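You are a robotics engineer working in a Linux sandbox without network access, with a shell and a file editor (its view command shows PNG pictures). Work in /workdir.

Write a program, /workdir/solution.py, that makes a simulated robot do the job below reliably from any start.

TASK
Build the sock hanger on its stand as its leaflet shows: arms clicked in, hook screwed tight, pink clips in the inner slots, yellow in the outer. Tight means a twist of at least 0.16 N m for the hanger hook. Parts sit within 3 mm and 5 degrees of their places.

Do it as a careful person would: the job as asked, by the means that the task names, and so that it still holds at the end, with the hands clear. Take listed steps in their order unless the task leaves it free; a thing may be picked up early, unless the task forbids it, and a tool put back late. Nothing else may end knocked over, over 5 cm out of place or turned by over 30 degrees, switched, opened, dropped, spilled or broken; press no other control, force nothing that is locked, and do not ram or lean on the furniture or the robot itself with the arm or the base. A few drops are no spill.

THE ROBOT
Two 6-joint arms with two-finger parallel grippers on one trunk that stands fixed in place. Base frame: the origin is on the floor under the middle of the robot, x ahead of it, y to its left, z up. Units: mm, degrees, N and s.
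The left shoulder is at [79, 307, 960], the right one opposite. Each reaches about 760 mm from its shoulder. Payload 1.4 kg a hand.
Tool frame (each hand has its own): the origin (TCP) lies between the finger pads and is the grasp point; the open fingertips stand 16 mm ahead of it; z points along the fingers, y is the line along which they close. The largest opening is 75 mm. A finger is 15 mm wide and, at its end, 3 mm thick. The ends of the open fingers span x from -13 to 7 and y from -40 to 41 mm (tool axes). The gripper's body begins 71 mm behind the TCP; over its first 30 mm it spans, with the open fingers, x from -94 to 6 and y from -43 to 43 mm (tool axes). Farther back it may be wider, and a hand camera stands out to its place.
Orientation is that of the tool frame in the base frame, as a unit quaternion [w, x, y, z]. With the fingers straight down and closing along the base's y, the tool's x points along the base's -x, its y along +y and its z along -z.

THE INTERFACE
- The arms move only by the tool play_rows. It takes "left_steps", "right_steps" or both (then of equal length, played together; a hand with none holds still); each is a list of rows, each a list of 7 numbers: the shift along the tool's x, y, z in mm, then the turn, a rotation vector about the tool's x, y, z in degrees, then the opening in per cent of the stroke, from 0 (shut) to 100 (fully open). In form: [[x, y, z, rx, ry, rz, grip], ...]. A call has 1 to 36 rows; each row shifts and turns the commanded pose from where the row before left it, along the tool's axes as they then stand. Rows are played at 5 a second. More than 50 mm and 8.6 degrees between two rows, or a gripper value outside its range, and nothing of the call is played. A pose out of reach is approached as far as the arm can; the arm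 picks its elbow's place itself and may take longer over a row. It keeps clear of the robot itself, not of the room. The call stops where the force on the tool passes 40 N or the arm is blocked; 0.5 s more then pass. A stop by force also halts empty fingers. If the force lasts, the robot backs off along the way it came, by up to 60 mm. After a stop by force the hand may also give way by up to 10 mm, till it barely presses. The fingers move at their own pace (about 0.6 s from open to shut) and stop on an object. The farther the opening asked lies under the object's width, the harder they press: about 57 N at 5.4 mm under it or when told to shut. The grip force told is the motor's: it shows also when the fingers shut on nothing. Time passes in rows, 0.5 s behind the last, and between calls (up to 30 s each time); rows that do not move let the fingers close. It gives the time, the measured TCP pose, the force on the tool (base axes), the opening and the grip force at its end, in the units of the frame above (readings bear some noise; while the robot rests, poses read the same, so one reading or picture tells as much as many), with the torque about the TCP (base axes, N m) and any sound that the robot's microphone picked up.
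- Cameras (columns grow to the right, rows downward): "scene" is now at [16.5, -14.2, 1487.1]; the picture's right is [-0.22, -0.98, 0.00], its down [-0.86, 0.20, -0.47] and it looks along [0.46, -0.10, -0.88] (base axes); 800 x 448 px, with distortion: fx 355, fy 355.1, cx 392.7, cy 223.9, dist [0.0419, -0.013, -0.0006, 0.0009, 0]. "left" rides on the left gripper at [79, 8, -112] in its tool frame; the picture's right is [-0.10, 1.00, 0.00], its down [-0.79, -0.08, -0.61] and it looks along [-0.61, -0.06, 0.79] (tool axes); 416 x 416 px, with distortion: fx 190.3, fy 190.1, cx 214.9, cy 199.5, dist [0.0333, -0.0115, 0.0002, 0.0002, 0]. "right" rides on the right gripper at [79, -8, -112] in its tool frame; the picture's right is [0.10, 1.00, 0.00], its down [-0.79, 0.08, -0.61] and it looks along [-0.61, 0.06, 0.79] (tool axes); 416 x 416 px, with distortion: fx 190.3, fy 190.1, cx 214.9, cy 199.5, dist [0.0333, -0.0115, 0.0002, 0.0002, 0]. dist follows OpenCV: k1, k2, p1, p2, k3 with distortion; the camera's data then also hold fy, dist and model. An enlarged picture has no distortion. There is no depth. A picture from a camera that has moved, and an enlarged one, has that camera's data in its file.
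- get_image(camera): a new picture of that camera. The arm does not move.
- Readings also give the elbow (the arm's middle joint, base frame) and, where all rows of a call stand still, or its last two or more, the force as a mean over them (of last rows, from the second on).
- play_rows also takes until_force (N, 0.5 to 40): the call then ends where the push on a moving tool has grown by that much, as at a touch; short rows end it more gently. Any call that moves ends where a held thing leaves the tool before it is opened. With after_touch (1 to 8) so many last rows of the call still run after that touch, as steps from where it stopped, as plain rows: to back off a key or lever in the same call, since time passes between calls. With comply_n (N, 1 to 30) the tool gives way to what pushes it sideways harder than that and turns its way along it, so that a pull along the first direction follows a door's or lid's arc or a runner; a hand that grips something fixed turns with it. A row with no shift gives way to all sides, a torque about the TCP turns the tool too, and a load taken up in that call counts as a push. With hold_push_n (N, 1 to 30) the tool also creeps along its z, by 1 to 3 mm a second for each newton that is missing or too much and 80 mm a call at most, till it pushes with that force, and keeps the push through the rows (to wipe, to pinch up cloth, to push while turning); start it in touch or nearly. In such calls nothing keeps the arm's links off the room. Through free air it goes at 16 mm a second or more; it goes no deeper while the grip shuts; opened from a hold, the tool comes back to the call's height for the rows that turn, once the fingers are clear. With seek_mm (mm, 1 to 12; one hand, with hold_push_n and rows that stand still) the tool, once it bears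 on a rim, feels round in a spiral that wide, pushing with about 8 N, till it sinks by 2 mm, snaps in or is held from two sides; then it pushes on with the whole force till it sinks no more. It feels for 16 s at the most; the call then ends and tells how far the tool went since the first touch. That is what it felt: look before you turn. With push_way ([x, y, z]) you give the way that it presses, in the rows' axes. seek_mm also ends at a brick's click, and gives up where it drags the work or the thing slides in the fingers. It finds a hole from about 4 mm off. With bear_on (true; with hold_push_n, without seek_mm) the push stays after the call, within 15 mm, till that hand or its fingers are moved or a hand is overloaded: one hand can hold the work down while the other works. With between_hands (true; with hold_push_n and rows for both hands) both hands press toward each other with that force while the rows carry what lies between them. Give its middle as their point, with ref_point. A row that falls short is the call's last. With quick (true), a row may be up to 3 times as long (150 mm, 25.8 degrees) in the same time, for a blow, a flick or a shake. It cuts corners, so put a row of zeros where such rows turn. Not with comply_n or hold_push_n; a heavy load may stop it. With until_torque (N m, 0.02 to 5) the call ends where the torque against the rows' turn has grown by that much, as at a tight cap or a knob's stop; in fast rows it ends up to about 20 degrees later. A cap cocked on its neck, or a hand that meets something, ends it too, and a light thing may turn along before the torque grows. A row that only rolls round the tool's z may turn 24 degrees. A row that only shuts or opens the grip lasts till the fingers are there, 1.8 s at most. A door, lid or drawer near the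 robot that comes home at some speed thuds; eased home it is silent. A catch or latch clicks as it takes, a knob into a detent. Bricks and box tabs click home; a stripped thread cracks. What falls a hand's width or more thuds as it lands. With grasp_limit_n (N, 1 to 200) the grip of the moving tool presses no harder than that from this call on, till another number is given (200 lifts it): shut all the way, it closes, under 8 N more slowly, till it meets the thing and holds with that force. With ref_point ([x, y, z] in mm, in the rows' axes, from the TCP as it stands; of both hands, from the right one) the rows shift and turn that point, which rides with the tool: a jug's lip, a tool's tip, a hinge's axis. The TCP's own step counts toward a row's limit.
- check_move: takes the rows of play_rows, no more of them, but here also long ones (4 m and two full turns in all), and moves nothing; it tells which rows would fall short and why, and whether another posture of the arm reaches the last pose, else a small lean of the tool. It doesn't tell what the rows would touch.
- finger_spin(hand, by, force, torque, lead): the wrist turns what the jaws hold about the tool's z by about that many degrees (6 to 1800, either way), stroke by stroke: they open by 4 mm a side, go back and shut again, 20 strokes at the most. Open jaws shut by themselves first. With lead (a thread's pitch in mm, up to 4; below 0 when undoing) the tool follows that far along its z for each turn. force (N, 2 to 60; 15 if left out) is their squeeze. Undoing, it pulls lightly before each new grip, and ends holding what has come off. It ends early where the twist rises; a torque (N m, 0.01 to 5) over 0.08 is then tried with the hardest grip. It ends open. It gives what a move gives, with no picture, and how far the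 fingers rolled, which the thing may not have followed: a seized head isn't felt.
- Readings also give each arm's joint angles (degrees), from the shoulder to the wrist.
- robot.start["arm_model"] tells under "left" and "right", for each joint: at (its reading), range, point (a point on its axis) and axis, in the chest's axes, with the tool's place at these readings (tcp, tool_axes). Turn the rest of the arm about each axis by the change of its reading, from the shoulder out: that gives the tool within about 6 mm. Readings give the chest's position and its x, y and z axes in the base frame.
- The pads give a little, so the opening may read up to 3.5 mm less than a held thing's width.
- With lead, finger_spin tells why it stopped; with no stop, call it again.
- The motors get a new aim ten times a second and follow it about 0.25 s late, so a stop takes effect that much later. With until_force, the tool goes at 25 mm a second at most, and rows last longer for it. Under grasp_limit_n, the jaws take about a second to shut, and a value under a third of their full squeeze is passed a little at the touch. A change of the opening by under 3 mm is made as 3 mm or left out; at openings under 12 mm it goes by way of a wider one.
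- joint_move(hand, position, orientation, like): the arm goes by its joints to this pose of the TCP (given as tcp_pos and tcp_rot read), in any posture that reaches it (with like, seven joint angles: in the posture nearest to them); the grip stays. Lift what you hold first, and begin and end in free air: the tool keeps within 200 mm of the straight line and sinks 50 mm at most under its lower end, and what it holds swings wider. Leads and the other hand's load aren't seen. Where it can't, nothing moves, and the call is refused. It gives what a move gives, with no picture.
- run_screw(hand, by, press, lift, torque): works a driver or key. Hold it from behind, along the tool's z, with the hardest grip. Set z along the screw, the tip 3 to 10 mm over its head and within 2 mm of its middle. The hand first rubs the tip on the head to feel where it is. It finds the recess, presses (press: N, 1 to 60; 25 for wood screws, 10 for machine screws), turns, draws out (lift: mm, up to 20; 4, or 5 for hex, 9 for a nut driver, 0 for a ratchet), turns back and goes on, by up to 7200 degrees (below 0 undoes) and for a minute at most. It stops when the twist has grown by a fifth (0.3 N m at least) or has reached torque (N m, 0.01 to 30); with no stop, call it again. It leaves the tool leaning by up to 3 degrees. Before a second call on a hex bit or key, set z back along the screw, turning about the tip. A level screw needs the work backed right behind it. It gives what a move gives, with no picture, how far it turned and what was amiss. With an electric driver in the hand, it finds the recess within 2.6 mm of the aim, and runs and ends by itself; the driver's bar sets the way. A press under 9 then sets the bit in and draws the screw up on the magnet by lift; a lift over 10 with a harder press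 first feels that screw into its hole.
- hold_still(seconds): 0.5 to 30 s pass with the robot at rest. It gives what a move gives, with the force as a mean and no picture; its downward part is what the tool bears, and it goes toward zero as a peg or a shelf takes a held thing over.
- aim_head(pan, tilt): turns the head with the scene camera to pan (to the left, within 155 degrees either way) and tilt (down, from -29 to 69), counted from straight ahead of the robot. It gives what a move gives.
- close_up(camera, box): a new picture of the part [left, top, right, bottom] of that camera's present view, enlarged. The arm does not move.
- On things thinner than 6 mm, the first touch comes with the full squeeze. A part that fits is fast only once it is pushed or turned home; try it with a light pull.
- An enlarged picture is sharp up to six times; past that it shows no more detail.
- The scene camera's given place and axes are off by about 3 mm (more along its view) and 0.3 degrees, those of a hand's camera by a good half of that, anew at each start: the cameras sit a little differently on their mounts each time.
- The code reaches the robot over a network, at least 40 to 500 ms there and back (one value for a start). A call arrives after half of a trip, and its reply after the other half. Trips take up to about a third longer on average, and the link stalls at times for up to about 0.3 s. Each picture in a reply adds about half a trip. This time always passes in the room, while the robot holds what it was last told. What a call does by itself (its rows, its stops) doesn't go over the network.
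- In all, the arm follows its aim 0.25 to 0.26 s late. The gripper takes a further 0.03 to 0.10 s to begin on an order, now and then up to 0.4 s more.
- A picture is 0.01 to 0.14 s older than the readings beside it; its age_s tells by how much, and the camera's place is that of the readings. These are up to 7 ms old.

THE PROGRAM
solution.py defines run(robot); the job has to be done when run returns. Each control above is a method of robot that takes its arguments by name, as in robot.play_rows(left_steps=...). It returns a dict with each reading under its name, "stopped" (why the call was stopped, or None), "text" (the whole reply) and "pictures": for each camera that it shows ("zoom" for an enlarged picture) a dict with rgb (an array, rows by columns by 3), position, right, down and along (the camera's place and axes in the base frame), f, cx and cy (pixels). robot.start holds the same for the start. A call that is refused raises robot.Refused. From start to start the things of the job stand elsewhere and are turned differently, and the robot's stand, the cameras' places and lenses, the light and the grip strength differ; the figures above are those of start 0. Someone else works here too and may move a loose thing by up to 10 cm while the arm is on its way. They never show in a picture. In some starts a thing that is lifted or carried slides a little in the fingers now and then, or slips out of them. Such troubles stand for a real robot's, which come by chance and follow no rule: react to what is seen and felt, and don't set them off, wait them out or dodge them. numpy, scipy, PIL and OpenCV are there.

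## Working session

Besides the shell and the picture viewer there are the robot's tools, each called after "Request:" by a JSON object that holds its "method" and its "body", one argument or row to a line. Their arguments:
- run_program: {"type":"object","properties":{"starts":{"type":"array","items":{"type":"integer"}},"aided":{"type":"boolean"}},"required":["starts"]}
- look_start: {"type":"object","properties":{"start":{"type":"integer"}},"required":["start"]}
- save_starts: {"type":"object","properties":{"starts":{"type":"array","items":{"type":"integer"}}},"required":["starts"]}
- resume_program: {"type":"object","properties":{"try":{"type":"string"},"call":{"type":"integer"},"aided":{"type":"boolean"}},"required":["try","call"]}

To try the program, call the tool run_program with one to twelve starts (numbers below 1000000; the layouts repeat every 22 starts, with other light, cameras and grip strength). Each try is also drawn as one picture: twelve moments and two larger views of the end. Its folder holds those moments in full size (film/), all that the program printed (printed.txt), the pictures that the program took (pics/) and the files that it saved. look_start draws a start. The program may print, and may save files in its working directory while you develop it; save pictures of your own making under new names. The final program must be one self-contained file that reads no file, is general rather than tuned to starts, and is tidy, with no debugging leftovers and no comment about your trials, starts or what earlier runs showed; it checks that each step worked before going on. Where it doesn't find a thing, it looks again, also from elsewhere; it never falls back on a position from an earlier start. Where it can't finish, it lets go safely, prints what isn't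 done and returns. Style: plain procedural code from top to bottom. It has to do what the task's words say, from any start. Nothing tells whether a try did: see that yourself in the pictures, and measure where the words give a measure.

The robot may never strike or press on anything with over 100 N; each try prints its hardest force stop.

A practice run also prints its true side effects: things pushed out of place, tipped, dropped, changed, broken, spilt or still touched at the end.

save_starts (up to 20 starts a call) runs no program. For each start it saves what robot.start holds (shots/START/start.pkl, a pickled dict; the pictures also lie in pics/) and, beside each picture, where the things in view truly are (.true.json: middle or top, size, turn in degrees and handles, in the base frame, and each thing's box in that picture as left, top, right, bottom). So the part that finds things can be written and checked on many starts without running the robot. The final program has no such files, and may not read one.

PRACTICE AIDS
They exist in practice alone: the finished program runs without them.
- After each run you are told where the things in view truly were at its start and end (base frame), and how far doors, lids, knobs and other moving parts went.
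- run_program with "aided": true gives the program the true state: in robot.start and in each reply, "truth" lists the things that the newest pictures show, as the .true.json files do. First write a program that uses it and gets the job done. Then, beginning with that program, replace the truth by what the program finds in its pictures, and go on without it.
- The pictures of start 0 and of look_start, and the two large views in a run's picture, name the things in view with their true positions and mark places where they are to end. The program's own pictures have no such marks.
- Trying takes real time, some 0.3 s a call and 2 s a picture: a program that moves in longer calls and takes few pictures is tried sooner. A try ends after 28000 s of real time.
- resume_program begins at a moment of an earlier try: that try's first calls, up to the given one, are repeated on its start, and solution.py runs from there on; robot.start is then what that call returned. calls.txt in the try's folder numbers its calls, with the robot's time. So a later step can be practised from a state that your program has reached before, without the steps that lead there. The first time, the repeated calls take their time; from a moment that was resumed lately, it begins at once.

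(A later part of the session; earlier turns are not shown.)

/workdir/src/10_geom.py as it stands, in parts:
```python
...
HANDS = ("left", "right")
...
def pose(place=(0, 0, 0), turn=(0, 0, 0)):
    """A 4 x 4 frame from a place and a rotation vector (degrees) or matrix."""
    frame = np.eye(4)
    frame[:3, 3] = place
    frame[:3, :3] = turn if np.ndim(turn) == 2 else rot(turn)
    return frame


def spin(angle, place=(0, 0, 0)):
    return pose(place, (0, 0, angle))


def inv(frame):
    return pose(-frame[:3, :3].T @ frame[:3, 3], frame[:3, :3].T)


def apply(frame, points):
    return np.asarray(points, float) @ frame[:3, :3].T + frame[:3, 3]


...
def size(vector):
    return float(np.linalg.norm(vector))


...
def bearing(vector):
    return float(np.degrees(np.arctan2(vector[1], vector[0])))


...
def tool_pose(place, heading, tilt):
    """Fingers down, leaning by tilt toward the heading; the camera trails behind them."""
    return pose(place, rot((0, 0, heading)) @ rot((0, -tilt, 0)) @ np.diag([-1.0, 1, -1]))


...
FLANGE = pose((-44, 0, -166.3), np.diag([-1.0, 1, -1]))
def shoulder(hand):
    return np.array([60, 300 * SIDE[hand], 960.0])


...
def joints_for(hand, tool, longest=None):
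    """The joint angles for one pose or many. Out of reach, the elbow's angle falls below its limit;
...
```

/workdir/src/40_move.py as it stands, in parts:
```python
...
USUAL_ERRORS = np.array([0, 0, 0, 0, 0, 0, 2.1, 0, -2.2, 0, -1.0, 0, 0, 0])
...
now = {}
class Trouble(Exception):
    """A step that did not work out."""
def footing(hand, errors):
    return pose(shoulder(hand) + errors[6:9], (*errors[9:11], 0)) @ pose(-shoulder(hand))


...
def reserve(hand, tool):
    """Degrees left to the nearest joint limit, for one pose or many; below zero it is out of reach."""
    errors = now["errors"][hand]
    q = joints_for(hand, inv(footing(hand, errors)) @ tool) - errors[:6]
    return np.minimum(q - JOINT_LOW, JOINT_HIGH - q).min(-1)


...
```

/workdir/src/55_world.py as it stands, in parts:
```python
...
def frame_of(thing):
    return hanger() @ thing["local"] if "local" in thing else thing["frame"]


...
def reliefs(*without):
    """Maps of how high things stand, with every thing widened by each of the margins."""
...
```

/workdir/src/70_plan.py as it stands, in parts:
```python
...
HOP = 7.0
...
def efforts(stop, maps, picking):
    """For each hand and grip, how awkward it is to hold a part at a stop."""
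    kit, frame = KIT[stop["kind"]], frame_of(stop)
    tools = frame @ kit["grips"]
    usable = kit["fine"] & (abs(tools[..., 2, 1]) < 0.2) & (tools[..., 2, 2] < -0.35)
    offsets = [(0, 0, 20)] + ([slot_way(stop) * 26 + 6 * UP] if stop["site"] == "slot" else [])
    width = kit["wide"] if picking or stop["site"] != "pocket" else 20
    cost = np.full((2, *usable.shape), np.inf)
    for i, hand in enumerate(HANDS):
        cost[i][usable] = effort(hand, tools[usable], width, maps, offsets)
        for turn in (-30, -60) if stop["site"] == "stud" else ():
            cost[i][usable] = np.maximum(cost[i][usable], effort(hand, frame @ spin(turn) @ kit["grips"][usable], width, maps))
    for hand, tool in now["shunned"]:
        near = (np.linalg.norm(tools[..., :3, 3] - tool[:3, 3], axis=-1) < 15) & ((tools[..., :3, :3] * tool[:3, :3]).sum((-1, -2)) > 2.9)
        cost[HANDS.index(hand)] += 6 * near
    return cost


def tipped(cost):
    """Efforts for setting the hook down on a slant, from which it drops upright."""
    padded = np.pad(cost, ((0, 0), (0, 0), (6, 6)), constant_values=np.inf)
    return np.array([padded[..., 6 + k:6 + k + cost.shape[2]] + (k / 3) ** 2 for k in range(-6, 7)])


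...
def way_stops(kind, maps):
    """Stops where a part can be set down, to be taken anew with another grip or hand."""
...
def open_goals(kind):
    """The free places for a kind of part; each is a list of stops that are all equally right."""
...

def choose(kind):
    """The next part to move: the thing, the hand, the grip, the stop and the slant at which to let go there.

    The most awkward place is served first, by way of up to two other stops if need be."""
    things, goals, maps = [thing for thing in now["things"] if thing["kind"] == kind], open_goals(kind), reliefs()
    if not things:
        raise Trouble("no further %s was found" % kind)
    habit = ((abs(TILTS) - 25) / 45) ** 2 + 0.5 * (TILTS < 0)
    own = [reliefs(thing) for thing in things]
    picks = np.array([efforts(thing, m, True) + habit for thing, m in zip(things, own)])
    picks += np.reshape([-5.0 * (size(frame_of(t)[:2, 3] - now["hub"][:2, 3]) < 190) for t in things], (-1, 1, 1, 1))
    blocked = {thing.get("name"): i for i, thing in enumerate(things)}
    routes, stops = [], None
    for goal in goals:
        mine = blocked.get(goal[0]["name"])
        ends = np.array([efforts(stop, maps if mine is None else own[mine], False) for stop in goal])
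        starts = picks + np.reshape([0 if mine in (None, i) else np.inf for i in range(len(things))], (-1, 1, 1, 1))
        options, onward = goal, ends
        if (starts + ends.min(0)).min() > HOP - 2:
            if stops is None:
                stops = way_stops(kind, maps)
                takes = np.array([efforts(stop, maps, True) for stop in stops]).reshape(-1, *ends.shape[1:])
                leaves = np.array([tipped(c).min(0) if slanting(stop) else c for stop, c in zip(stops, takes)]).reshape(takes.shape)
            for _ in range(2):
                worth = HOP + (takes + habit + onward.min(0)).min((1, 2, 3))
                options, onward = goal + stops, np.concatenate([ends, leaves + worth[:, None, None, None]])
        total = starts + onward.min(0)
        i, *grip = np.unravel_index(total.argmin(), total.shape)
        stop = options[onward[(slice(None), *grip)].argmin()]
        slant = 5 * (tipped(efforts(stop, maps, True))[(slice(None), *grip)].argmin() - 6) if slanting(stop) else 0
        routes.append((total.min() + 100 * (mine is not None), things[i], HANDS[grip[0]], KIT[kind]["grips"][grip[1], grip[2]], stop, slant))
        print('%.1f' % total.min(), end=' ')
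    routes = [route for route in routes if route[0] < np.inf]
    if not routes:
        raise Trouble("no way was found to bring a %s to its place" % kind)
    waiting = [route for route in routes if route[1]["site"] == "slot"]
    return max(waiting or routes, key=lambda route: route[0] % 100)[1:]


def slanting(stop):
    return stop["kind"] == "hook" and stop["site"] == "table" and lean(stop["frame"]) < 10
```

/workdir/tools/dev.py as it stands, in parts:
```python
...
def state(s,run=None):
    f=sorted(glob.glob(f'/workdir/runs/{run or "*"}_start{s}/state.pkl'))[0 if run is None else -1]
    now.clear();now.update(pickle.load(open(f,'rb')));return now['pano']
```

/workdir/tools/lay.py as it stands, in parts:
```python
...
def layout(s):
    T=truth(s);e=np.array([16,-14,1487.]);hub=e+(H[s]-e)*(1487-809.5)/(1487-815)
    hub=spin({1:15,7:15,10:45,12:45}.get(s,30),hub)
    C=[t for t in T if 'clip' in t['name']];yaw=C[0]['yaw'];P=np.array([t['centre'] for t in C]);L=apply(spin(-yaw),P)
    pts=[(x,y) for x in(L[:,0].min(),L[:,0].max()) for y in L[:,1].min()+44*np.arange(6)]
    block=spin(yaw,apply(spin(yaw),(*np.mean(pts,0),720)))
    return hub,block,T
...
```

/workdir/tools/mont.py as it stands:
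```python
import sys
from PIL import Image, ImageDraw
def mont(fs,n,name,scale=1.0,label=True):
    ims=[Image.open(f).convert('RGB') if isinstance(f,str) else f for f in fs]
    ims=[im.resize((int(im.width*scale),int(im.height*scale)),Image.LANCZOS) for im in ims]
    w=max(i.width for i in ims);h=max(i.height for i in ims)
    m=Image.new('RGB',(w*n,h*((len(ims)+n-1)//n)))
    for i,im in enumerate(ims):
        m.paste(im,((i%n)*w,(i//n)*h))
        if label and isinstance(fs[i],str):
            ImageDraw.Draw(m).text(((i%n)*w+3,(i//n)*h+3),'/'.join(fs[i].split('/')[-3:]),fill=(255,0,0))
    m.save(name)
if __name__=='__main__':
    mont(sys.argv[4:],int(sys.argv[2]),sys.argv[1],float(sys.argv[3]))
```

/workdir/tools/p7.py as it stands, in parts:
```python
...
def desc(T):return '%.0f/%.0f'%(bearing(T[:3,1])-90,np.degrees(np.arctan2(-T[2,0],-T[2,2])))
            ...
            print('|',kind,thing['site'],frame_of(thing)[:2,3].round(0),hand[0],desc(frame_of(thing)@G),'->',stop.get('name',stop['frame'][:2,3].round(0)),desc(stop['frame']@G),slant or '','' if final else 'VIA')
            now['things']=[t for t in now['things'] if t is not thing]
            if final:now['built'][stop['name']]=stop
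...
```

```bash
cd /workdir; python3 - <<'E'
s=open('src/70_plan.py').read()
s=s.replace("(tools[..., 2, 2] < -0.35)","(tools[..., 2, 2] < (-0.62 if stop[\"site\"] == \"stud\" else -0.49))")
s=s.replace("for turn in (-30, -60) if","for turn in (-20, -40, -60) if")
a=s.index('def choose');b=s.index('def slanting')
s=s[:a]+'''def choose(kind):
    """The next move of a part: the thing, the hand, the grip, the stop and the slant at which to let go there.

    The most awkward place is served first, by way of up to two other stops if need be."""
    things = [thing for thing in now["things"] if thing["kind"] == kind]
    things = [thing for thing in things if thing["site"] == "slot"][:1] or things
    if not things:
        raise Trouble("no further %s was found" % kind)
    habit = ((abs(TILTS) - 25) / 45) ** 2 + 0.5 * (TILTS < 0)
    picks = np.array([efforts(thing, reliefs(thing), True) + habit for thing in things])
    overhung = np.reshape([size(frame_of(thing)[:2, 3] - now["hub"][:2, 3]) < 190 for thing in things], (-1, 1, 1, 1))
    maps, routes, stops = reliefs(*things[:len(things) == 1]), [], None
    for goal in open_goals(kind):
        ends = np.array([efforts(stop, maps, False) for stop in goal])
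        options, onward = goal, ends
        if (picks + ends.min(0)).min() > HOP:
            if stops is None:
                stops = way_stops(kind, maps)
                takes = np.array([efforts(stop, maps, True) for stop in stops]).reshape(-1, *ends.shape[1:])
                leaves = np.array([tipped(c).min(0) if slanting(stop) else c for stop, c in zip(stops, takes)]).reshape(takes.shape)
            for _ in range(2):
                worth = HOP + (takes + habit + onward.min(0)).min((1, 2, 3))
                options = goal + [dict(stop, bound=goal[0]["name"]) for stop in stops]
                onward = np.concatenate([ends, leaves + worth[:, None, None, None]])
        total = picks + onward.min(0)
        i, *grip = np.unravel_index((total - 5 * overhung).argmin(), total.shape)
        stop = options[onward[(slice(None), *grip)].argmin()]
        slant = 5 * (tipped(efforts(stop, maps, True))[(slice(None), *grip)].argmin() - 6) if slanting(stop) else 0
        urge = total.min() + 1000 * (things[i].get("bound") == goal[0]["name"])
        if urge < np.inf:
            routes.append((urge, things[i], HANDS[grip[0]], KIT[kind]["grips"][grip[1], grip[2]], stop, slant))
        now["log"] = now.get("log", []) + [round(float(total.min()), 1)]
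    if not routes:
        raise Trouble("no way was found to bring a %s to its place" % kind)
    return max(routes, key=lambda route: route[0])[1:]


'''+s[b:]
open('src/70_plan.py','w').write(s)
s=open('tools/p7.py').read()
a=s.index("            final=");b=s.index("            now['things']=[t")
s=s[:a]+'''            final='bound' not in stop;L=now.pop('log')
            if not final or max(L)>4 or kind=='hook':print(L,kind,thing['site'],frame_of(thing)[:2,3].round(0),hand[0],desc(frame_of(thing)@G),'->',stop.get('name',stop['frame'][:2,3].round(0)),desc(stop['frame']@G),slant or '','' if final else 'VIA')
'''+s[b:]
open('tools/p7.py','w').write(s)
E
(python3 tools/p7.py yellow 1 2 3 > /tmp/o1.txt &  python3 tools/p7.py yellow 4 5 6 7 >/tmp/o2.txt; wait); cat /tmp/o1.txt /tmp/o2.txt
```

```text
load 2.4 897
=== layout 1 [547.63  99.33] 19
[4.0, 11.4, 7.0, 0.1, 0.2, 4.0] arm table [266. 129.] l -43/25 -> [383. -28.] 40/19  VIA
[4.0, 4.4, 2.6, 3.0, 7.2, 4.0] arm table [383. -28.] r 40/49 -> ('arm', 1) 75/55  
[7.0, 4.0] arm table [364. 235.] l -43/20 -> [303. -68.] 40/14  VIA
[4.0, 8.1, 8.2] arm table [396. 270.] l -43/25 -> [273. 274.] -100/19  VIA
[4.0, 8.1] arm table [429. 306.] l -43/10 -> [327. 186.] 80/4  VIA
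[4.3, 1.0] arm table [327. 186.] l -100/31 -> ('arm', 2) -45/25  
[11.5] arm table [164. 256.] l 33/-31 -> [283. 195.] 60/-31  VIA
[18.6] hook table [318. 413.] l -42/-31 -> [307. 227.] -133/-31  VIA
[10.6] hook table [307. 227.] l 47/51 -> [300. 300.] -30/-50 20 VIA
[0.0] hook table [300. 300.] l 70/25 -> ('hook', 0) 5/25  
[5.5, 0.1, 0.0, 0.0, 0.0, 0.3] yellow hole [ 430. -138.] l -105/45 -> ('yellow', 0) -15/45  
20 s
=== layout 2 [605.35 -68.71] 19
[11.1, 16.4, 0.2, 0.0, inf, 5.5] arm table [330.  50.] l -59/25 -> [290. -94.] -20/19  VIA
[4.1, 9.4, 0.2, 0.0, inf, 4.4] arm table [290. -94.] r -20/54 -> ('arm', 1) 90/60  
[0.0, 5.5] arm table [537. 175.] l -59/55 -> ('arm', 5) -30/55  
[13.6, 1.2, inf] arm table [413. 100.] l -59/45 -> [ 285. -140.] 0/39  VIA
[5.4, 11.4, inf] arm table [ 285. -140.] r 0/39 -> ('arm', 0) 30/45  
[16.1, inf] arm table [455. 125.] l -59/-5 -> [ 383. -165.] 60/-11  VIA
[4.4, inf] arm table [ 383. -165.] l -120/46 -> ('arm', 2) -30/40  
TROUBLE no way was found to bring a arm to its place
TROUBLE no way was found to bring a hook to its place
[inf, inf, 1.3, 0.2, 0.0, 0.0, 0.0, 0.2] pink hole [ 518. -212.] r 73/50 -> ('pink', 0) 20/50  
[inf, 0.1, 0.0, 0.0, 0.0, 1.4] yellow hole [ 562. -217.] r -57/50 -> ('yellow', 5) 10/50  
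[inf, 0.1, 0.0, 0.0, 0.0] yellow hole [ 387. -196.] l -37/40 -> ('yellow', 1) -30/40  
[inf, 0.0, 0.0, 0.0] yellow hole [ 513. -255.] r -67/25 -> ('yellow', 2) -0/25  
[inf, 0.0, 0.0] yellow hole [ 474. -206.] r -67/25 -> ('yellow', 3) 60/25  
[inf, 0.0] yellow hole [ 425. -245.] r -17/25 -> ('yellow', 4) -10/25  
TROUBLE no way was found to bring a yellow to its place
16 s
=== layout 3 [555.92 -18.71] 19
[6.5, 0.6, 0.0, 3.2, 4.9, 11.0] arm table [ 508. -117.] r -238/39 -> ('arm', 5) -30/45  
[11.1, 1.1, 8.7] arm table [357. 384.] l 63/26 -> [263. -88.] -140/31  VIA
[4.1, 1.1, 6.1] arm table [263. -88.] r 40/29 -> ('arm', 0) 30/35  
[1.1, 8.7] arm table [400. 362.] l 63/26 -> [ 377. -168.] -40/31  VIA
[24.8] hook table [622. 172.] l -254/-14 -> [327.  47.] 47/-14  VIA
[10.6] hook table [327.  47.] r 49/51 -> [ 320. -120.] -260/-50 20 VIA
[0.0] hook table [ 320. -120.] r -30/35 -> ('hook', 0) 60/35  
[8.5, 0.1, 0.0, 0.0, 0.0, 1.4] pink hole [ 531. -249.] r -69/26 -> ('pink', 3) 20/25  VIA
[8.7, 0.1, 0.0, 0.0, 0.0, 1.3] yellow hole [ 523. -206.] r -59/26 -> ('yellow', 2) 30/25  VIA
27 s
load 2.8 897
=== layout 4 [508.03 -14.75] 19
[5.9, 0.0, 0.0, 0.1, 1.0, 5.1] arm table [329. 347.] l 78/-24 -> ('arm', 0) -150/-25  
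[0.0, 5.6] arm table [376. 337.] r 78/51 -> ('arm', 4) 90/50  
[1.0, 1.1, 5.4] arm table [518. 307.] l -102/29 -> ('arm', 5) -30/30  
[23.6] hook table [616. 216.] l 37/15 -> [287.  67.] -131/14  VIA
[10.6] hook table [287.  67.] r 49/51 -> [260. -20.] -240/-50 20 VIA
[0.0] hook table [260. -20.] r 50/25 -> ('hook', 0) 60/25  
22 s
=== layout 5 [606.32 -20.38] 19
[11.2, inf, 0.1, 0.0, inf, 4.3] arm table [536.  35.] l 15/31 -> [ 323. -128.] -140/31  VIA
[4.2, inf, 0.1, 0.2, inf, 4.3] arm table [ 323. -128.] r 40/39 -> ('arm', 0) 30/45  
[0.1, inf] arm table [519. 300.] l -14/41 -> ('arm', 2) -30/35  
TROUBLE no way was found to bring a arm to its place
TROUBLE no way was found to bring a hook to its place
[inf, inf, 0.7, 0.1, 0.0, 0.0, 0.0, 0.3] pink hole [ 533. -252.] r 79/55 -> ('pink', 0) 30/55  
[inf, 0.1, 0.0, 0.0, 0.0, 1.6] yellow hole [ 576. -260.] r -51/55 -> ('yellow', 5) 20/55  
[inf, 0.1, 0.0, 0.0, 0.0] yellow hole [ 404. -226.] l -61/40 -> ('yellow', 1) -50/40  
[inf, 0.0, 0.0, 0.0] yellow hole [ 542. -209.] r -31/30 -> ('yellow', 2) 40/30  
[inf, 0.0, 0.0] yellow hole [ 628. -226.] r -11/30 -> ('yellow', 4) -0/30  
[inf, 0.0] yellow hole [ 490. -243.] r 79/25 -> ('yellow', 3) 30/25  
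TROUBLE no way was found to bring a yellow to its place
17 s
=== layout 6 [514.08 -71.67] 19
[8.0, 0.2, 0.0, 0.0, 0.2, 4.3] arm table [289. 215.] l -107/25 -> [ 265. -100.] 0/19  VIA
[1.2, 8.0, 4.3] arm table [510. 263.] l -11/31 -> [ 337. -188.] -40/31  VIA
[1.2, 1.0, 4.3] arm table [ 337. -188.] r -40/31 -> ('arm', 3) 30/25  
[8.3, 4.3] arm table [519. 144.] l 73/15 -> [ 223. -188.] -140/21  VIA
[4.1] arm table [477. 161.] l -105/35 -> ('arm', 5) -30/40  
[0.1] hook table [635. 145.] l -25/34 -> ('hook', 0) -10/35  
10 s
=== layout 7 [545.3   92.13] 19
[2.2, 5.2, 7.0, 0.1, 0.1, 1.8] arm table [186. 142.] r -221/25 -> [417. -68.] -40/31  VIA
[2.2, 5.2, 0.0, 0.0, 0.1, 1.8] arm table [417. -68.] l -40/31 -> ('arm', 2) -45/25  
[8.2, 1.2, 1.8] arm table [344. 322.] l -42/-10 -> ('arm', 1) 75/-10  
TROUBLE no way was found to bring a hook to its place
[inf, 0.0, 0.0, 0.0, 0.0, 0.0, 0.0] pink hole [502. -85.] l -78/36 -> ('pink', 0) 5/35  
12 s
```

```bash
cd /workdir; cat > tools/p8.py <<'E'
exec(open('/workdir/tools/lay.py').read().split("if __name__")[0])
now['errors']={h:USUAL_ERRORS for h in HANDS}
def best(P,hds,t):
    T=np.array([tool_pose(P,h,t)@pose((0,0,-12)) for h in hds])
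    return {h:np.minimum(reserve(h,T),reserve(h,pose((0,0,20))@T)) for h in HANDS}
for s in range(22):
    hub,block,T=layout(s);out=[];y=bearing(hub[:3,0])
    for k in range(6):
        P=apply(hub@spin(60*k),(27,0,8));b=y+60*k
        need=[t for t in range(0,90,5) if max(v.max() for v in best(P,[b,b+180],t).values())>6]
        out.append(need[0] if need else 99)
    o2=[]
    for k in (0,5,1,4):
        P=apply(hub@spin(60*k),(125,0,18.3))
        need=[t for t in range(0,90,5) if max(v.max() for v in best(P,range(-90,91,10),t).values())>6]
        o2.append(need[0] if need else 99)
    R=[[int(5*(v>5).sum()) for v in best(apply(hub,(0,0,20)),range(-130,131,5),t).values()] for t in(35,45,50)]
    print(s,hub[:2,3].round(0),'pocket tilt',out,'slot',o2,'hook range',R)
E
python3 tools/p8.py
```

```text
0 [551. -70.] pocket tilt [25, 35, 20, 15, 25, 30] slot [45, 35, 20, 0] hook range [[50, 145], [95, 145], [110, 145]]
1 [537.  97.] pocket tilt [20, 25, 10, 10, 30, 20] slot [35, 40, 15, 0] hook range [[165, 30], [160, 85], [160, 105]]
2 [605. -68.] pocket tilt [35, 70, 40, 25, 75, 50] slot [60, 50, 30, 25] hook range [[0, 85], [40, 110], [65, 120]]
3 [552. -16.] pocket tilt [30, 40, 25, 20, 35, 35] slot [45, 40, 15, 0] hook range [[95, 115], [120, 135], [125, 135]]
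4 [508. -13.] pocket tilt [25, 20, 0, 10, 15, 25] slot [35, 30, 0, 0] hook range [[135, 150], [145, 150], [145, 155]]
5 [599. -17.] pocket tilt [40, 65, 30, 30, 65, 45] slot [55, 50, 25, 25] hook range [[0, 60], [85, 100], [95, 110]]
6 [520. -83.] pocket tilt [20, 15, 5, 5, 0, 15] slot [40, 30, 15, 0] hook range [[75, 175], [105, 165], [115, 165]]
7 [542.  90.] pocket tilt [20, 50, 10, 10, 35, 20] slot [40, 40, 15, 15] hook range [[155, 30], [160, 90], [160, 105]]
8 [ 505. -124.] pocket tilt [10, 0, 0, 0, 0, 5] slot [35, 25, 20, 0] hook range [[45, 190], [95, 180], [105, 175]]
9 [552. -80.] pocket tilt [25, 35, 15, 10, 25, 30] slot [45, 35, 20, 0] hook range [[20, 145], [90, 150], [100, 150]]
10 [ 519. -121.] pocket tilt [15, 0, 0, 0, 0, 15] slot [35, 30, 0, 0] hook range [[20, 180], [90, 175], [100, 170]]
11 [596. -20.] pocket tilt [40, 65, 30, 25, 60, 45] slot [55, 50, 25, 25] hook range [[5, 70], [85, 100], [100, 110]]
12 [ 525. -123.] pocket tilt [15, 0, 0, 5, 0, 15] slot [35, 35, 0, 0] hook range [[0, 175], [80, 170], [100, 170]]
13 [497.  36.] pocket tilt [20, 5, 5, 0, 20, 20] slot [30, 35, 0, 0] hook range [[170, 130], [165, 140], [165, 140]]
14 [500. -74.] pocket tilt [15, 10, 0, 0, 0, 10] slot [35, 25, 0, 0] hook range [[105, 180], [125, 170], [130, 170]]
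15 [557. -64.] pocket tilt [25, 40, 20, 15, 30, 35] slot [50, 40, 20, 0] hook range [[40, 135], [95, 145], [105, 145]]
16 [549. -63.] pocket tilt [25, 35, 20, 15, 25, 30] slot [50, 35, 20, 0] hook range [[60, 140], [100, 145], [110, 150]]
17 [510. -68.] pocket tilt [15, 15, 5, 5, 0, 15] slot [40, 30, 0, 0] hook range [[95, 170], [120, 170], [125, 170]]
18 [608. -71.] pocket tilt [35, 70, 40, 25, 80, 50] slot [60, 50, 30, 25] hook range [[0, 80], [35, 110], [65, 120]]
19 [ 561. -120.] pocket tilt [25, 30, 15, 10, 0, 25] slot [45, 35, 30, 0] hook range [[0, 150], [45, 155], [75, 155]]
20 [549. -21.] pocket tilt [30, 40, 25, 20, 30, 35] slot [45, 40, 15, 0] hook range [[95, 120], [120, 135], [125, 135]]
21 [605. -61.] pocket tilt [35, 65, 40, 25, 70, 50] slot [60, 50, 30, 25] hook range [[0, 85], [50, 110], [75, 120]]
```

```bash
cd /workdir; cat > tools/p9.py <<'E'
exec(open('/workdir/tools/lay.py').read().split("if __name__")[0])
def span(hand,tool):
    tool=inv(footing(hand,USUAL_ERRORS))@tool
    w=tool@inv(FLANGE);x,y,z=w[:3,3]-shoulder(hand);sw=np.arctan2(y,x);p=np.arctan2(w[0,2]*np.cos(sw)+w[1,2]*np.sin(sw),w[2,2])
    q=joints_for(hand,tool)
    return np.hypot(np.hypot(x,y)-20+74*np.sin(p),z+74*np.cos(p))+1000*(abs(q[5])>115)+1000*(abs(q[3])>85)
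for s in (2,5,11,18,21):
    hub,block,T=layout(s)
    for k in (1,4):
        sg=1 if k==1 else -1;out=[]
        for yaw,roll,tmax,gx in((0,0,50,27),(0,0,55,27),(0,0,62,27),(4,0,50,27),(4,3,50,27),(4,6,50,27),(0,10,50,27),(0,20,50,27),(0,37,30,45)):
            b=(1e9,)
            for h in HANDS:
                for az in(0,180):
                    for t in range(-35,tmax+1,1):
                        for sy in(1,-1):
                            G=hub@spin(60*k+sy*yaw)@pose((gx,0,8+8),(-sg*roll,0,0))@tool_pose((0,0,0),az,t)@pose((0,0,-12))
                            b=min(b,(span(h,G),h[0],az,t))
            out.append('%.0f%s%d/%d'%b)
        print(s,k,*out)
E
python3 tools/p9.py; python3 - <<'E'
exec(open('/workdir/tools/dev.py').read())
for s in range(11):
    state(s);print(s,now['errors']['left'][6:9],now['errors']['right'][6:9],now['errors']['left'][:6],now['errors']['right'][:6])
E
```

```text
2 1 528r0/50 521r0/55 512r0/62 518r0/50 507r0/50 496r0/50 492r0/50 457r0/50 417r180/-26
2 4 524r180/50 520r180/55 514r180/62 509r180/50 498r180/50 487r180/50 486r180/50 449r180/50 392r180/30
5 1 527l180/50 519l180/55 507l180/62 513l0/-35 503l180/50 493l180/50 491l180/50 457l180/50 409l0/-26
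5 4 521r180/50 514r180/55 505r180/62 507r180/50 496r180/50 486r180/50 485r180/50 450r180/50 400r0/-22
11 1 525l180/50 516l180/55 505l180/62 511l0/-35 501l180/50 491l180/50 490l180/50 456l180/50 407l0/-26
11 4 519r180/50 512r180/55 502r180/62 504r180/50 493r180/50 483r180/50 482r180/50 447r180/50 396r0/-22
18 1 530r0/50 523r0/55 514r0/62 519r0/50 509r0/50 498r0/50 494r0/50 458r0/50 418r180/-26
18 4 526r180/50 522r180/55 517r180/62 511r180/50 500r180/50 489r180/50 488r180/50 451r180/50 394r180/30
21 1 529r0/50 521r0/55 511r0/62 518r0/50 507r0/50 497r0/50 492r0/50 457r0/50 418r180/-27
21 4 524r180/50 519r180/55 513r180/62 509r180/50 498r180/50 487r180/50 486r180/50 449r180/50 393r180/30
0 [ 8.29 -1.73 -2.99] [-8.21 -4.03 -3.24] [-0.18  0.8  -0.91  3.11  0.87 -0.2 ] [-0.17  0.24 -0.44 -1.82 -1.66  2.  ]
1 [-9.71  2.76 -2.33] [ 3.45  3.93 -2.4 ] [ 0.03  0.18 -0.63 -1.62  0.38 -1.12] [ 0.01  0.51 -0.2   0.69 -0.27 -2.26]
2 [ 0.31  0.78 -2.39] [ 8.03  1.31 -4.73] [ 0.3   0.16 -0.22 -0.    1.41  1.55] [-0.02  0.42 -0.5   2.49  0.3   1.78]
3 [ 5.83  6.6  -2.52] [-6.79  0.04 -2.33] [-0.11  0.5  -0.49  1.31 -1.2   2.38] [-0.52  0.38 -0.12 -1.58 -1.38  2.02]
4 [ 7.04  2.42 -2.85] [ 7.02  5.56 -3.  ] [ 0.68  0.51 -0.39  1.28  2.45 -0.82] [ 0.17  0.15  0.22  0.54  0.3  -0.94]
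5 [ 4.48  1.97 -4.08] [-1.15 -0.24 -2.38] [ 0.1   0.59 -0.39  1.   -0.24  0.45] [-0.12  0.79 -0.76  0.14  0.02  1.66]
6 [ 7.14  4.21 -2.93] [ 7.3   2.64 -2.75] [-0.31  0.22 -0.23 -0.8  -1.93  2.26] [-0.32  0.31 -0.4   0.23  0.07 -2.74]
7 [ 8.88 -3.29 -4.01] [10.72 -1.39 -6.42] [ 0.53  0.58 -0.52  3.06  0.9  -2.5 ] [-0.68  0.78 -0.81  4.53 -0.57 -1.08]
8 [-13.33  -1.94  -3.01] [15.98 -1.76 -5.43] [-0.33  0.86 -1.1  -2.34 -1.65  0.32] [ 1.17  0.39 -0.13  3.92  3.45 -0.04]
9 [-1.47 -5.13 -1.82] [ 4.35 -5.74 -2.84] [ 0.24 -0.05 -0.7  -1.2   1.05 -0.72] [-0.22  0.25 -0.05 -0.35 -1.    1.03]
10 [ 7.2   1.22 -5.74] [-4.54  2.19 -2.72] [-0.02  0.91 -1.19  2.99  0.58 -1.44] [ 0.64  0.15  0.18 -1.52  1.21 -1.73]
```

```bash
cd /workdir && wc -l src/* exp/* tools/* && cat tools/build.sh && cat src/10_geom* src/20_shape*
```

```text
    174 src/10_geom.py
    175 src/20_shape.py
     41 src/25_kit.py
    118 src/30_fit.py
    158 src/40_move.py
     98 src/50_start.py
     88 src/55_world.py
    188 src/60_survey.py
    108 src/70_plan.py
     29 exp/common.py
      1 exp/k.pkl
     19 exp/m1.py
     29 exp/m2.py
     12 exp/m3.py
     31 exp/m4.py
     27 exp/m5.py
     29 exp/m6.py
     18 exp/m7.py
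     12 exp/m8.py
      7 exp/m9.py
     12 exp/s1.py
   1383 exp/s7.pkl
     73 exp/survey.py
     74 tools/ba.py
     71 tools/base.py
      3 tools/build.sh
     32 tools/cal1.py
     37 tools/cal2.py
     23 tools/clipfit.py
     55 tools/dev.py
     27 tools/e1.py
     41 tools/e2.py
     42 tools/e3.py
     16 tools/e4.py
     26 tools/e5.py
     33 tools/fing.py
     84 tools/fit.py
     27 tools/hookfit.py
      2 tools/hubs.pkl
     14 tools/kin0.py
     24 tools/lay.py
      2 tools/mk.sh
     14 tools/mont.py
     32 tools/mounts.pkl
     42 tools/mv.py
     10 tools/p1.py
     10 tools/p2.py
      6 tools/p3.py
      9 tools/p4.py
     21 tools/p5.py
     22 tools/p6.py
     27 tools/p7.py
     18 tools/p8.py
     20 tools/p9.py
      8 tools/shots.py
     16 tools/t1.py
     14 tools/t10.py
     25 tools/t2.py
     23 tools/t3.py
     43 tools/t4.py
     28 tools/t5.py
     15 tools/t6.py
     19 tools/t7.py
     21 tools/t8.py
     11 tools/t9.py
   3917 total
#!/bin/bash
# build.sh [experiment.py]
cd /workdir; cat src/*.py "$@" > solution.py; python3 -m py_compile solution.py && wc -l solution.py
import functools
import itertools

import cv2
import numpy as np
from scipy.optimize import least_squares
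from scipy.spatial import ConvexHull
from scipy.spatial.transform import Rotation

HANDS = ("left", "right")
SIDE = {"left": 1, "right": -1}
UP = np.array([0.0, 0.0, 1.0])
EYE = np.eye(4)


# ---------------------------------------------------------------- frames

def rot(vector):
    return cv2.Rodrigues(np.radians(np.asarray(vector, float)))[0]


def rotvec(frame):
    return np.degrees(Rotation.from_matrix(frame[:3, :3]).as_rotvec())


def pose(place=(0, 0, 0), turn=(0, 0, 0)):
    """A 4 x 4 frame from a place and a rotation vector (degrees) or matrix."""
    frame = np.eye(4)
    frame[:3, 3] = place
    frame[:3, :3] = turn if np.ndim(turn) == 2 else rot(turn)
    return frame


def spin(angle, place=(0, 0, 0)):
    return pose(place, (0, 0, angle))


def inv(frame):
    return pose(-frame[:3, :3].T @ frame[:3, 3], frame[:3, :3].T)


def apply(frame, points):
    return np.asarray(points, float) @ frame[:3, :3].T + frame[:3, 3]


def nudged(frame, step):
    return frame @ pose(step[:3], step[3:6])


def between(first, second):
    """The step (shift and turn, in the first frame's axes) from one frame to the other."""
    step = inv(first) @ second
    return np.r_[step[:3, 3], rotvec(step)]


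def raised(frame, height):
    return pose((0, 0, height)) @ frame


def size(vector):
    return float(np.linalg.norm(vector))


def unit(vector):
    return np.asarray(vector, float) / size(vector)


def bearing(vector):
    return float(np.degrees(np.arctan2(vector[1], vector[0])))


def lean(frame):
    return float(np.degrees(np.arccos(np.clip(frame[2, 2], -1, 1))))


def wrap(angle, period=360):
    return (angle + period / 2) % period - period / 2


def tool_pose(place, heading, tilt):
    """Fingers down, leaning by tilt toward the heading; the camera trails behind them."""
    return pose(place, rot((0, 0, heading)) @ rot((0, -tilt, 0)) @ np.diag([-1.0, 1, -1]))


# ---------------------------------------------------------------- the robot's arms

JOINT_LOW = np.array([-148, -88, 28, -88, 2, -118.0])
JOINT_HIGH = np.array([173, 118, 175, 88, 178, 118.0])
FLANGE = pose((-44, 0, -166.3), np.diag([-1.0, 1, -1]))


def shoulder(hand):
    return np.array([60, 300 * SIDE[hand], 960.0])


def links(hand, q):
    """The frames of the six joints and of the tool."""
    s = SIDE[hand]
    frames = [spin(-s * q[0], shoulder(hand))]
    for place, turn in (((20, 0, 0), (0, q[1], 0)), ((0, 0, 264), (0, q[2] - 90, 0)),
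                        ((245, 0, 60), (0, q[3] - 90, 0)), ((0, 0, -74), (s * (q[4] - 90), 0, 0)),
                        ((0, 0, 0), (0, 0, s * q[5]))):
        frames.append(frames[-1] @ pose(place, turn))
    return frames + [frames[-1] @ FLANGE]


def joints_for(hand, tool, longest=None):
    """The joint angles for one pose or many. Out of reach, the elbow's angle falls below its limit;
    with longest, the wrist is drawn in to that distance from the shoulder instead."""
    s = SIDE[hand]
    wrist = tool @ inv(FLANGE)
    x, y, z = np.moveaxis(wrist[..., :3, 3] - shoulder(hand), -1, 0)
    swing = np.arctan2(y, x)
    ahead = wrist[..., 0, :3] * np.cos(swing)[..., None] + wrist[..., 1, :3] * np.sin(swing)[..., None]
    aside = wrist[..., 1, :3] * np.cos(swing)[..., None] - wrist[..., 0, :3] * np.sin(swing)[..., None]
    pitch = np.arctan2(ahead[..., 2], wrist[..., 2, 2])
    out, up = np.hypot(x, y) - 20 + 74 * np.sin(pitch), z + 74 * np.cos(pitch)
    upper, fore = 264, np.hypot(245, 60)
    span = np.clip(np.hypot(out, up), 30, longest or upper + fore - 1e-6)
    short = 0 if longest else np.maximum(0, np.hypot(out, up) - span) / 50
    q2 = np.arctan2(out, up) - np.arccos((upper ** 2 + span ** 2 - fore ** 2) / (2 * upper * span))
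    q3 = np.arccos((span ** 2 - upper ** 2 - fore ** 2) / (2 * upper * fore)) + np.arctan2(60, 245)
    return np.degrees(np.stack([-s * swing, q2, q3 - short, pitch - q2 - q3 + np.pi,
                                np.pi / 2 - s * np.arcsin(np.clip(aside[..., 2], -1, 1)),
                                s * np.arctan2(aside[..., 0], aside[..., 1])], -1))


def sag(hand, q):
    """How far the arm's own weight bends its joints."""
    frames = links(hand, q)
    masses = [(1.2, apply(frames[1], (0, 0, 140))), (1.0, apply(frames[2], (130, 0, 50))),
              (0.4, apply(frames[3], (0, 0, -50))), (0.8, apply(frames[5], (0, 0, -60)))]
    bends = np.zeros(6)
    for j, axis, softness in ((1, 1, 0.04), (2, 1, 0.06), (3, 1, 0.53), (4, 0, 1.5 * SIDE[hand])):
        arm = sum(mass * (place - frames[j][:3, 3]) for mass, place in masses[j - 1:]) * 0.00981
        bends[j] = softness * (arm[0] * frames[j][1, axis] - arm[1] * frames[j][0, axis])
    return bends


def read_pose(reply, hand):
    w, x, y, z = reply[hand + "_tcp_rot"]
    return pose(reply[hand + "_tcp_pos"], Rotation.from_quat([x, y, z, w]).as_matrix())


# ---------------------------------------------------------------- cameras

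def camera_pose(picture):
    u, _, v = np.linalg.svd(np.array([picture["right"], picture["down"], picture["along"]], float).T)
    return pose(picture["position"], u @ v)


def pixels(picture, points):
    """Where points, given in the camera's frame, show in the picture."""
    points = np.atleast_2d(points)
    x, y = points[:, 0] / points[:, 2], points[:, 1] / points[:, 2]
    if "dist" in picture:
        k1, k2, p1, p2, k3 = picture["dist"]
        r = np.minimum(x * x + y * y, 2.5)
        g = 1 + k1 * r + k2 * r * r + k3 * r ** 3
        x, y = x * g + 2 * p1 * x * y + p2 * (r + 2 * x * x), y * g + p1 * (r + 2 * y * y) + 2 * p2 * x * y
    return np.c_[picture["f"] * x + picture["cx"], picture.get("fy", picture["f"]) * y + picture["cy"]]


def rays(picture, spots):
    """Directions, in the camera's frame, through spots of the picture."""
    lens = np.array([[picture["f"], 0, picture["cx"]], [0, picture.get("fy", picture["f"]), picture["cy"]], [0, 0, 1.0]])
    flat = cv2.undistortPoints(np.array(spots, float).reshape(-1, 1, 2), lens, np.array(picture.get("dist", [0] * 5), float))
    return np.c_[flat[:, 0], np.ones(len(flat))]


def on_level(picture, camera, spots, height):
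    ways = rays(picture, spots) @ camera[:3, :3].T
    return camera[:3, 3] + ways * ((height - camera[2, 3]) / ways[:, 2:])


# ---------------------------------------------------------------- shapes
# A shape is (edges, solids). A row of edges holds a point, the edge's direction, the normals
# of its two faces and whether these belong to one curved face. A solid is a set of half spaces.

def solid(points):
    return np.unique(ConvexHull(np.asarray(points, float)).equations.round(5), axis=0)


def column(outline, bottom, top):
    return [(x, y, z) for x, y in outline for z in (bottom, top)]


def circle(radius, count=48):
    angle = np.arange(count) * 2 * np.pi / count
    return np.c_[radius * np.cos(angle), radius * np.sin(angle)]


def oblong(x0, x1, y0, y1):
    return [(x0, y0), (x1, y0), (x1, y1), (x0, y1)]


def edge(start, end, first, second, curved=False):
    start, end = np.array(start, float), np.array(end, float)
    count = max(1, round(size(end - start) / 1.2))
    return [[*(start + (end - start) * (i + 0.5) / count), *unit(end - start), *first, *second, curved]
            for i in range(count)]


def prism(outline, bottom, top, lid=True, foot=True, sides=True):
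    corners = np.array(outline, float)
    runs = np.roll(corners, -1, 0) - corners
    normals = [unit((run[1], -run[0], 0)) for run in runs]
    rows = []
    for i, (a, b) in enumerate(zip(corners, corners + runs)):
        if lid:
            rows += edge((*a, top), (*b, top), UP, normals[i])
        if foot:
            rows += edge((*a, bottom), (*b, bottom), -UP, normals[i])
        if sides:
            rows += edge((*a, bottom), (*a, top), normals[i - 1], normals[i], normals[i - 1] @ normals[i] > 0.85)
    return np.array(rows)


def slab(outline, bottom, top, **which):
    return prism(outline, bottom, top, **which), [solid(column(outline, bottom, top))]


def drum(radius, bottom, top, count=48, **which):
    return prism(circle(radius, count), bottom, top, **which), [solid(column(circle(radius, 16), bottom, top))]


def placed(shape, frame):
    edges = shape[0].copy()
    edges[:, :3] = apply(frame, edges[:, :3])
    for k in (3, 6, 9):
        edges[:, k:k + 3] = edges[:, k:k + 3] @ frame[:3, :3].T
    back = inv(frame)
    return edges, [s @ back for s in shape[1]]


def joined(*shapes):
    return np.vstack([s[0] for s in shapes]), [part for s in shapes for part in s[1]]


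def hub_shape():
    """Origin: the middle of the hub's top face; the pockets lie at multiples of 60 degrees."""
    mouth = prism(oblong(14.8, 33.3, -6.35, 6.35), -1, 0, foot=False, sides=False)
    mouth[:, 9:12] = UP
    return joined(drum(38, -17.7, 0, 96), drum(12, 0, 9.7, foot=False), drum(3, 9.7, 20.5, 24, foot=False, lid=False),
                  *[placed((mouth, []), spin(60 * k)) for k in range(6)])


def stand_shape():
    return joined(drum(42, -89.3, -81.4, 96), drum(32.5, -26.6, -17.7, 64, lid=False),
                  drum(12, -81.4, -26.6, lid=False, foot=False))


def arm_shape():
    """Origin: on the hub's axis, level with the bar's underside; x runs outward."""
    def slot(x):
        return [(x - 11, -6), (x - 11, -12), (x - 5.5, -12), (x - 2.55, -7), (x - 2.55, 2.55), (x + 2.55, 2.55),
                (x + 2.55, -7), (x + 5.5, -12), (x + 11, -12)]
    outline = ([(15, -6)] + slot(76) + [(87, -6)] + slot(125)
               + [(136, 9), (114, 9), (114, 6), (87, 6), (87, 9), (65, 9), (65, 6), (15, 6)])
    peg, point = oblong(15, 33, -6, 6), oblong(16.5, 31.5, -4.5, 4.5)
    edges = np.vstack([prism(outline, 0, 9), prism(peg, -8.7, 0, lid=False, foot=False),
                       prism(point, -10.3, 0, lid=False, sides=False)])
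    solids = [solid(column(oblong(15, 73.4, -6, 6), 0, 9)), solid(column(oblong(78.6, 122.4, -6, 6), 0, 9)),
              solid(column(peg, -8.7, 0) + column(point, -10.3, 0))]
    for x in (76, 125):
        solids.append(solid(column(oblong(x - 11, x + 11, 2.55, 9), 0, 9)))
        solids += [solid(column([(x + s * 11, -12), (x + s * 5.5, -12), (x + s * 2.55, -7), (x + s * 2.55, 9),
                                 (x + s * 11, 9)], 0, 9)) for s in (1, -1)]
    return edges, solids


def bevel(radius, bottom, top):
    """The upper rim of a chamfer."""
    rim = prism(circle(radius, 32), bottom, top, foot=False, sides=False)
    rim[:, 9:12] = (rim[:, 9:12] + UP) / np.sqrt(2)
    return rim, [solid(column(circle(radius, 16), bottom, top))]


def hook_shape():
    """Origin: the middle of the collar's underside; the open side of the loop faces x."""
    parts = [drum(18.95, 0, 12.5), bevel(15.45, 12.5, 15.9)]
    for a, b in zip(WIRE, WIRE[1:]):
        way = unit(b - a)
        parts.append(placed(drum(4, 0, size(b - a), 16, lid=False, foot=False),
                            pose(a, np.c_[np.cross((0, 1, 0), way), (0, 1, 0), way])))
    return joined(*parts)


def clip_shape():
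    """Origin: the middle of the head's underside; x runs along the crossbar."""
    outline = [(1.7, -47.4), (0.3, -53), (0.3, -74), (3.85, -74), (6.2, -62.5), (5.75, -49.4), (8.85, -23.4), (6.1, -23.4)]
    edges = prism(outline, -4.85, 4.85)
    solids = [solid(column(part, -4.85, 4.85)) for part in ([outline[0]] + outline[5:], outline[:6])]
    leg = placed((edges[(edges[:, 0] > 1.69) | (edges[:, 1] < -73.9)], solids), pose(turn=(90, 0, 0)))
    return joined(drum(6.5, 0, 10.7, 32), bevel(5, 10.7, 12.25), drum(1.8, -19.6, 0, 16, lid=False, foot=False),
                  slab(oblong(-8.6, 8.6, -2.5, 2.5), -23.9, -19.6), leg, placed(leg, spin(180)))


def block_shape():
    """Origin: the middle of the underside; the holes stand in two rows along y."""
    mouth = prism(oblong(-8.65, 8.65, -5.8, 5.8), 29, 30, foot=False, sides=False)
    mouth[:, 9:12] = UP
    return joined(slab(oblong(-40, 40, -130, 130), 0, 30), *[placed((mouth, []), pose((*hole[:2, 3], 0))) for hole in HOLES])


def depth_in(points, solids):
    """How far each point is outside of the solids; inside it is below zero."""
    return np.min([(points @ planes[:, :3].T + planes[:, 3]).max(1) for planes in solids], axis=0)


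def cloud(shape, gap):
    """Points spread through a shape's bulk."""
    corners = shape[0][:, :3]
    grid = np.stack(np.meshgrid(*[np.linspace(a + 0.2, b - 0.2, int((b - a) / gap) + 2)
                                  for a, b in zip(corners.min(0), corners.max(0))]), -1).reshape(-1, 3)
    return grid[depth_in(grid, shape[1]) < 0]


def hand_parts(opening):
    """The corners of the two fingers, the gripper's body, its motor and its camera, in the tool's frame."""
    outline = [(5.5, 16, 2.8), (-6, 16, 2.8), (6, -11, 8), (-30, -11, 8), (8, -62, 26), (-90, -62, 26), (-75, -45, 18)]
    fingers = [[(x, s * (opening / 2 + y), z) for x, z, thick in outline for y in (0, thick)] for s in (1, -1)]
    return fingers + [column(oblong(-94, 8, -45, 45), -100, -62), column(circle(36, 12) - (44, 0), -200, -100),
                      apply(pose((79, 0, -112), (0, -37.7, 0)), column(oblong(-15, 15, -23, 23), -28, 2)),
                      column(oblong(-8, 79, -12, 12), -140, -130)]


def skin(corners, gap):
    """Points spread over the faces of a convex body."""
    corners, points = np.array(corners, float), []
    for a, b, c in corners[ConvexHull(corners).simplices]:
        n = int(2 * max(size(b - a), size(c - a), size(c - b)) / gap) + 1
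        points += [a + (b - a) * i / n + (c - a) * j / n for i in range(n + 1) for j in range(n + 1 - i)]
    points = np.array(points)
    return np.vstack([corners, points[np.unique(np.round(points / gap), axis=0, return_index=True)[1]]])


def fingertip_shape(opening):
    """The fingertips' outline as the hand's own camera sees it."""
    line = np.array([(-17.2, 0.06, 3.2), (-5.9, 0.12, 16), (5.1, 0.12, 15.65), (5.1, 2.8, 15.45), (5.1, 7.5, -10.8)])
    lines = [(line + (0, opening / 2, 0)) * (1, s, 1) for s in (1, -1)]
    return np.array([row for line in lines for a, b in zip(line, line[1:]) for row in edge(a, b, UP, -UP)]), []


WIRE = np.array([(0, 0, 16), (0, 0, 26), (-1.9, 0, 31)]
                + [(18 * np.cos(a), 0, 54 + 18 * np.sin(a)) for a in np.radians(np.linspace(223, -3, 11))])
HOLES = [pose((x, y, 80.5)) for x in (-22, 22) for y in range(-110, 111, 44)]
HUB, STAND, ARM, HOOK, CLIP, BLOCK = hub_shape(), stand_shape(), arm_shape(), hook_shape(), clip_shape(), block_shape()
```

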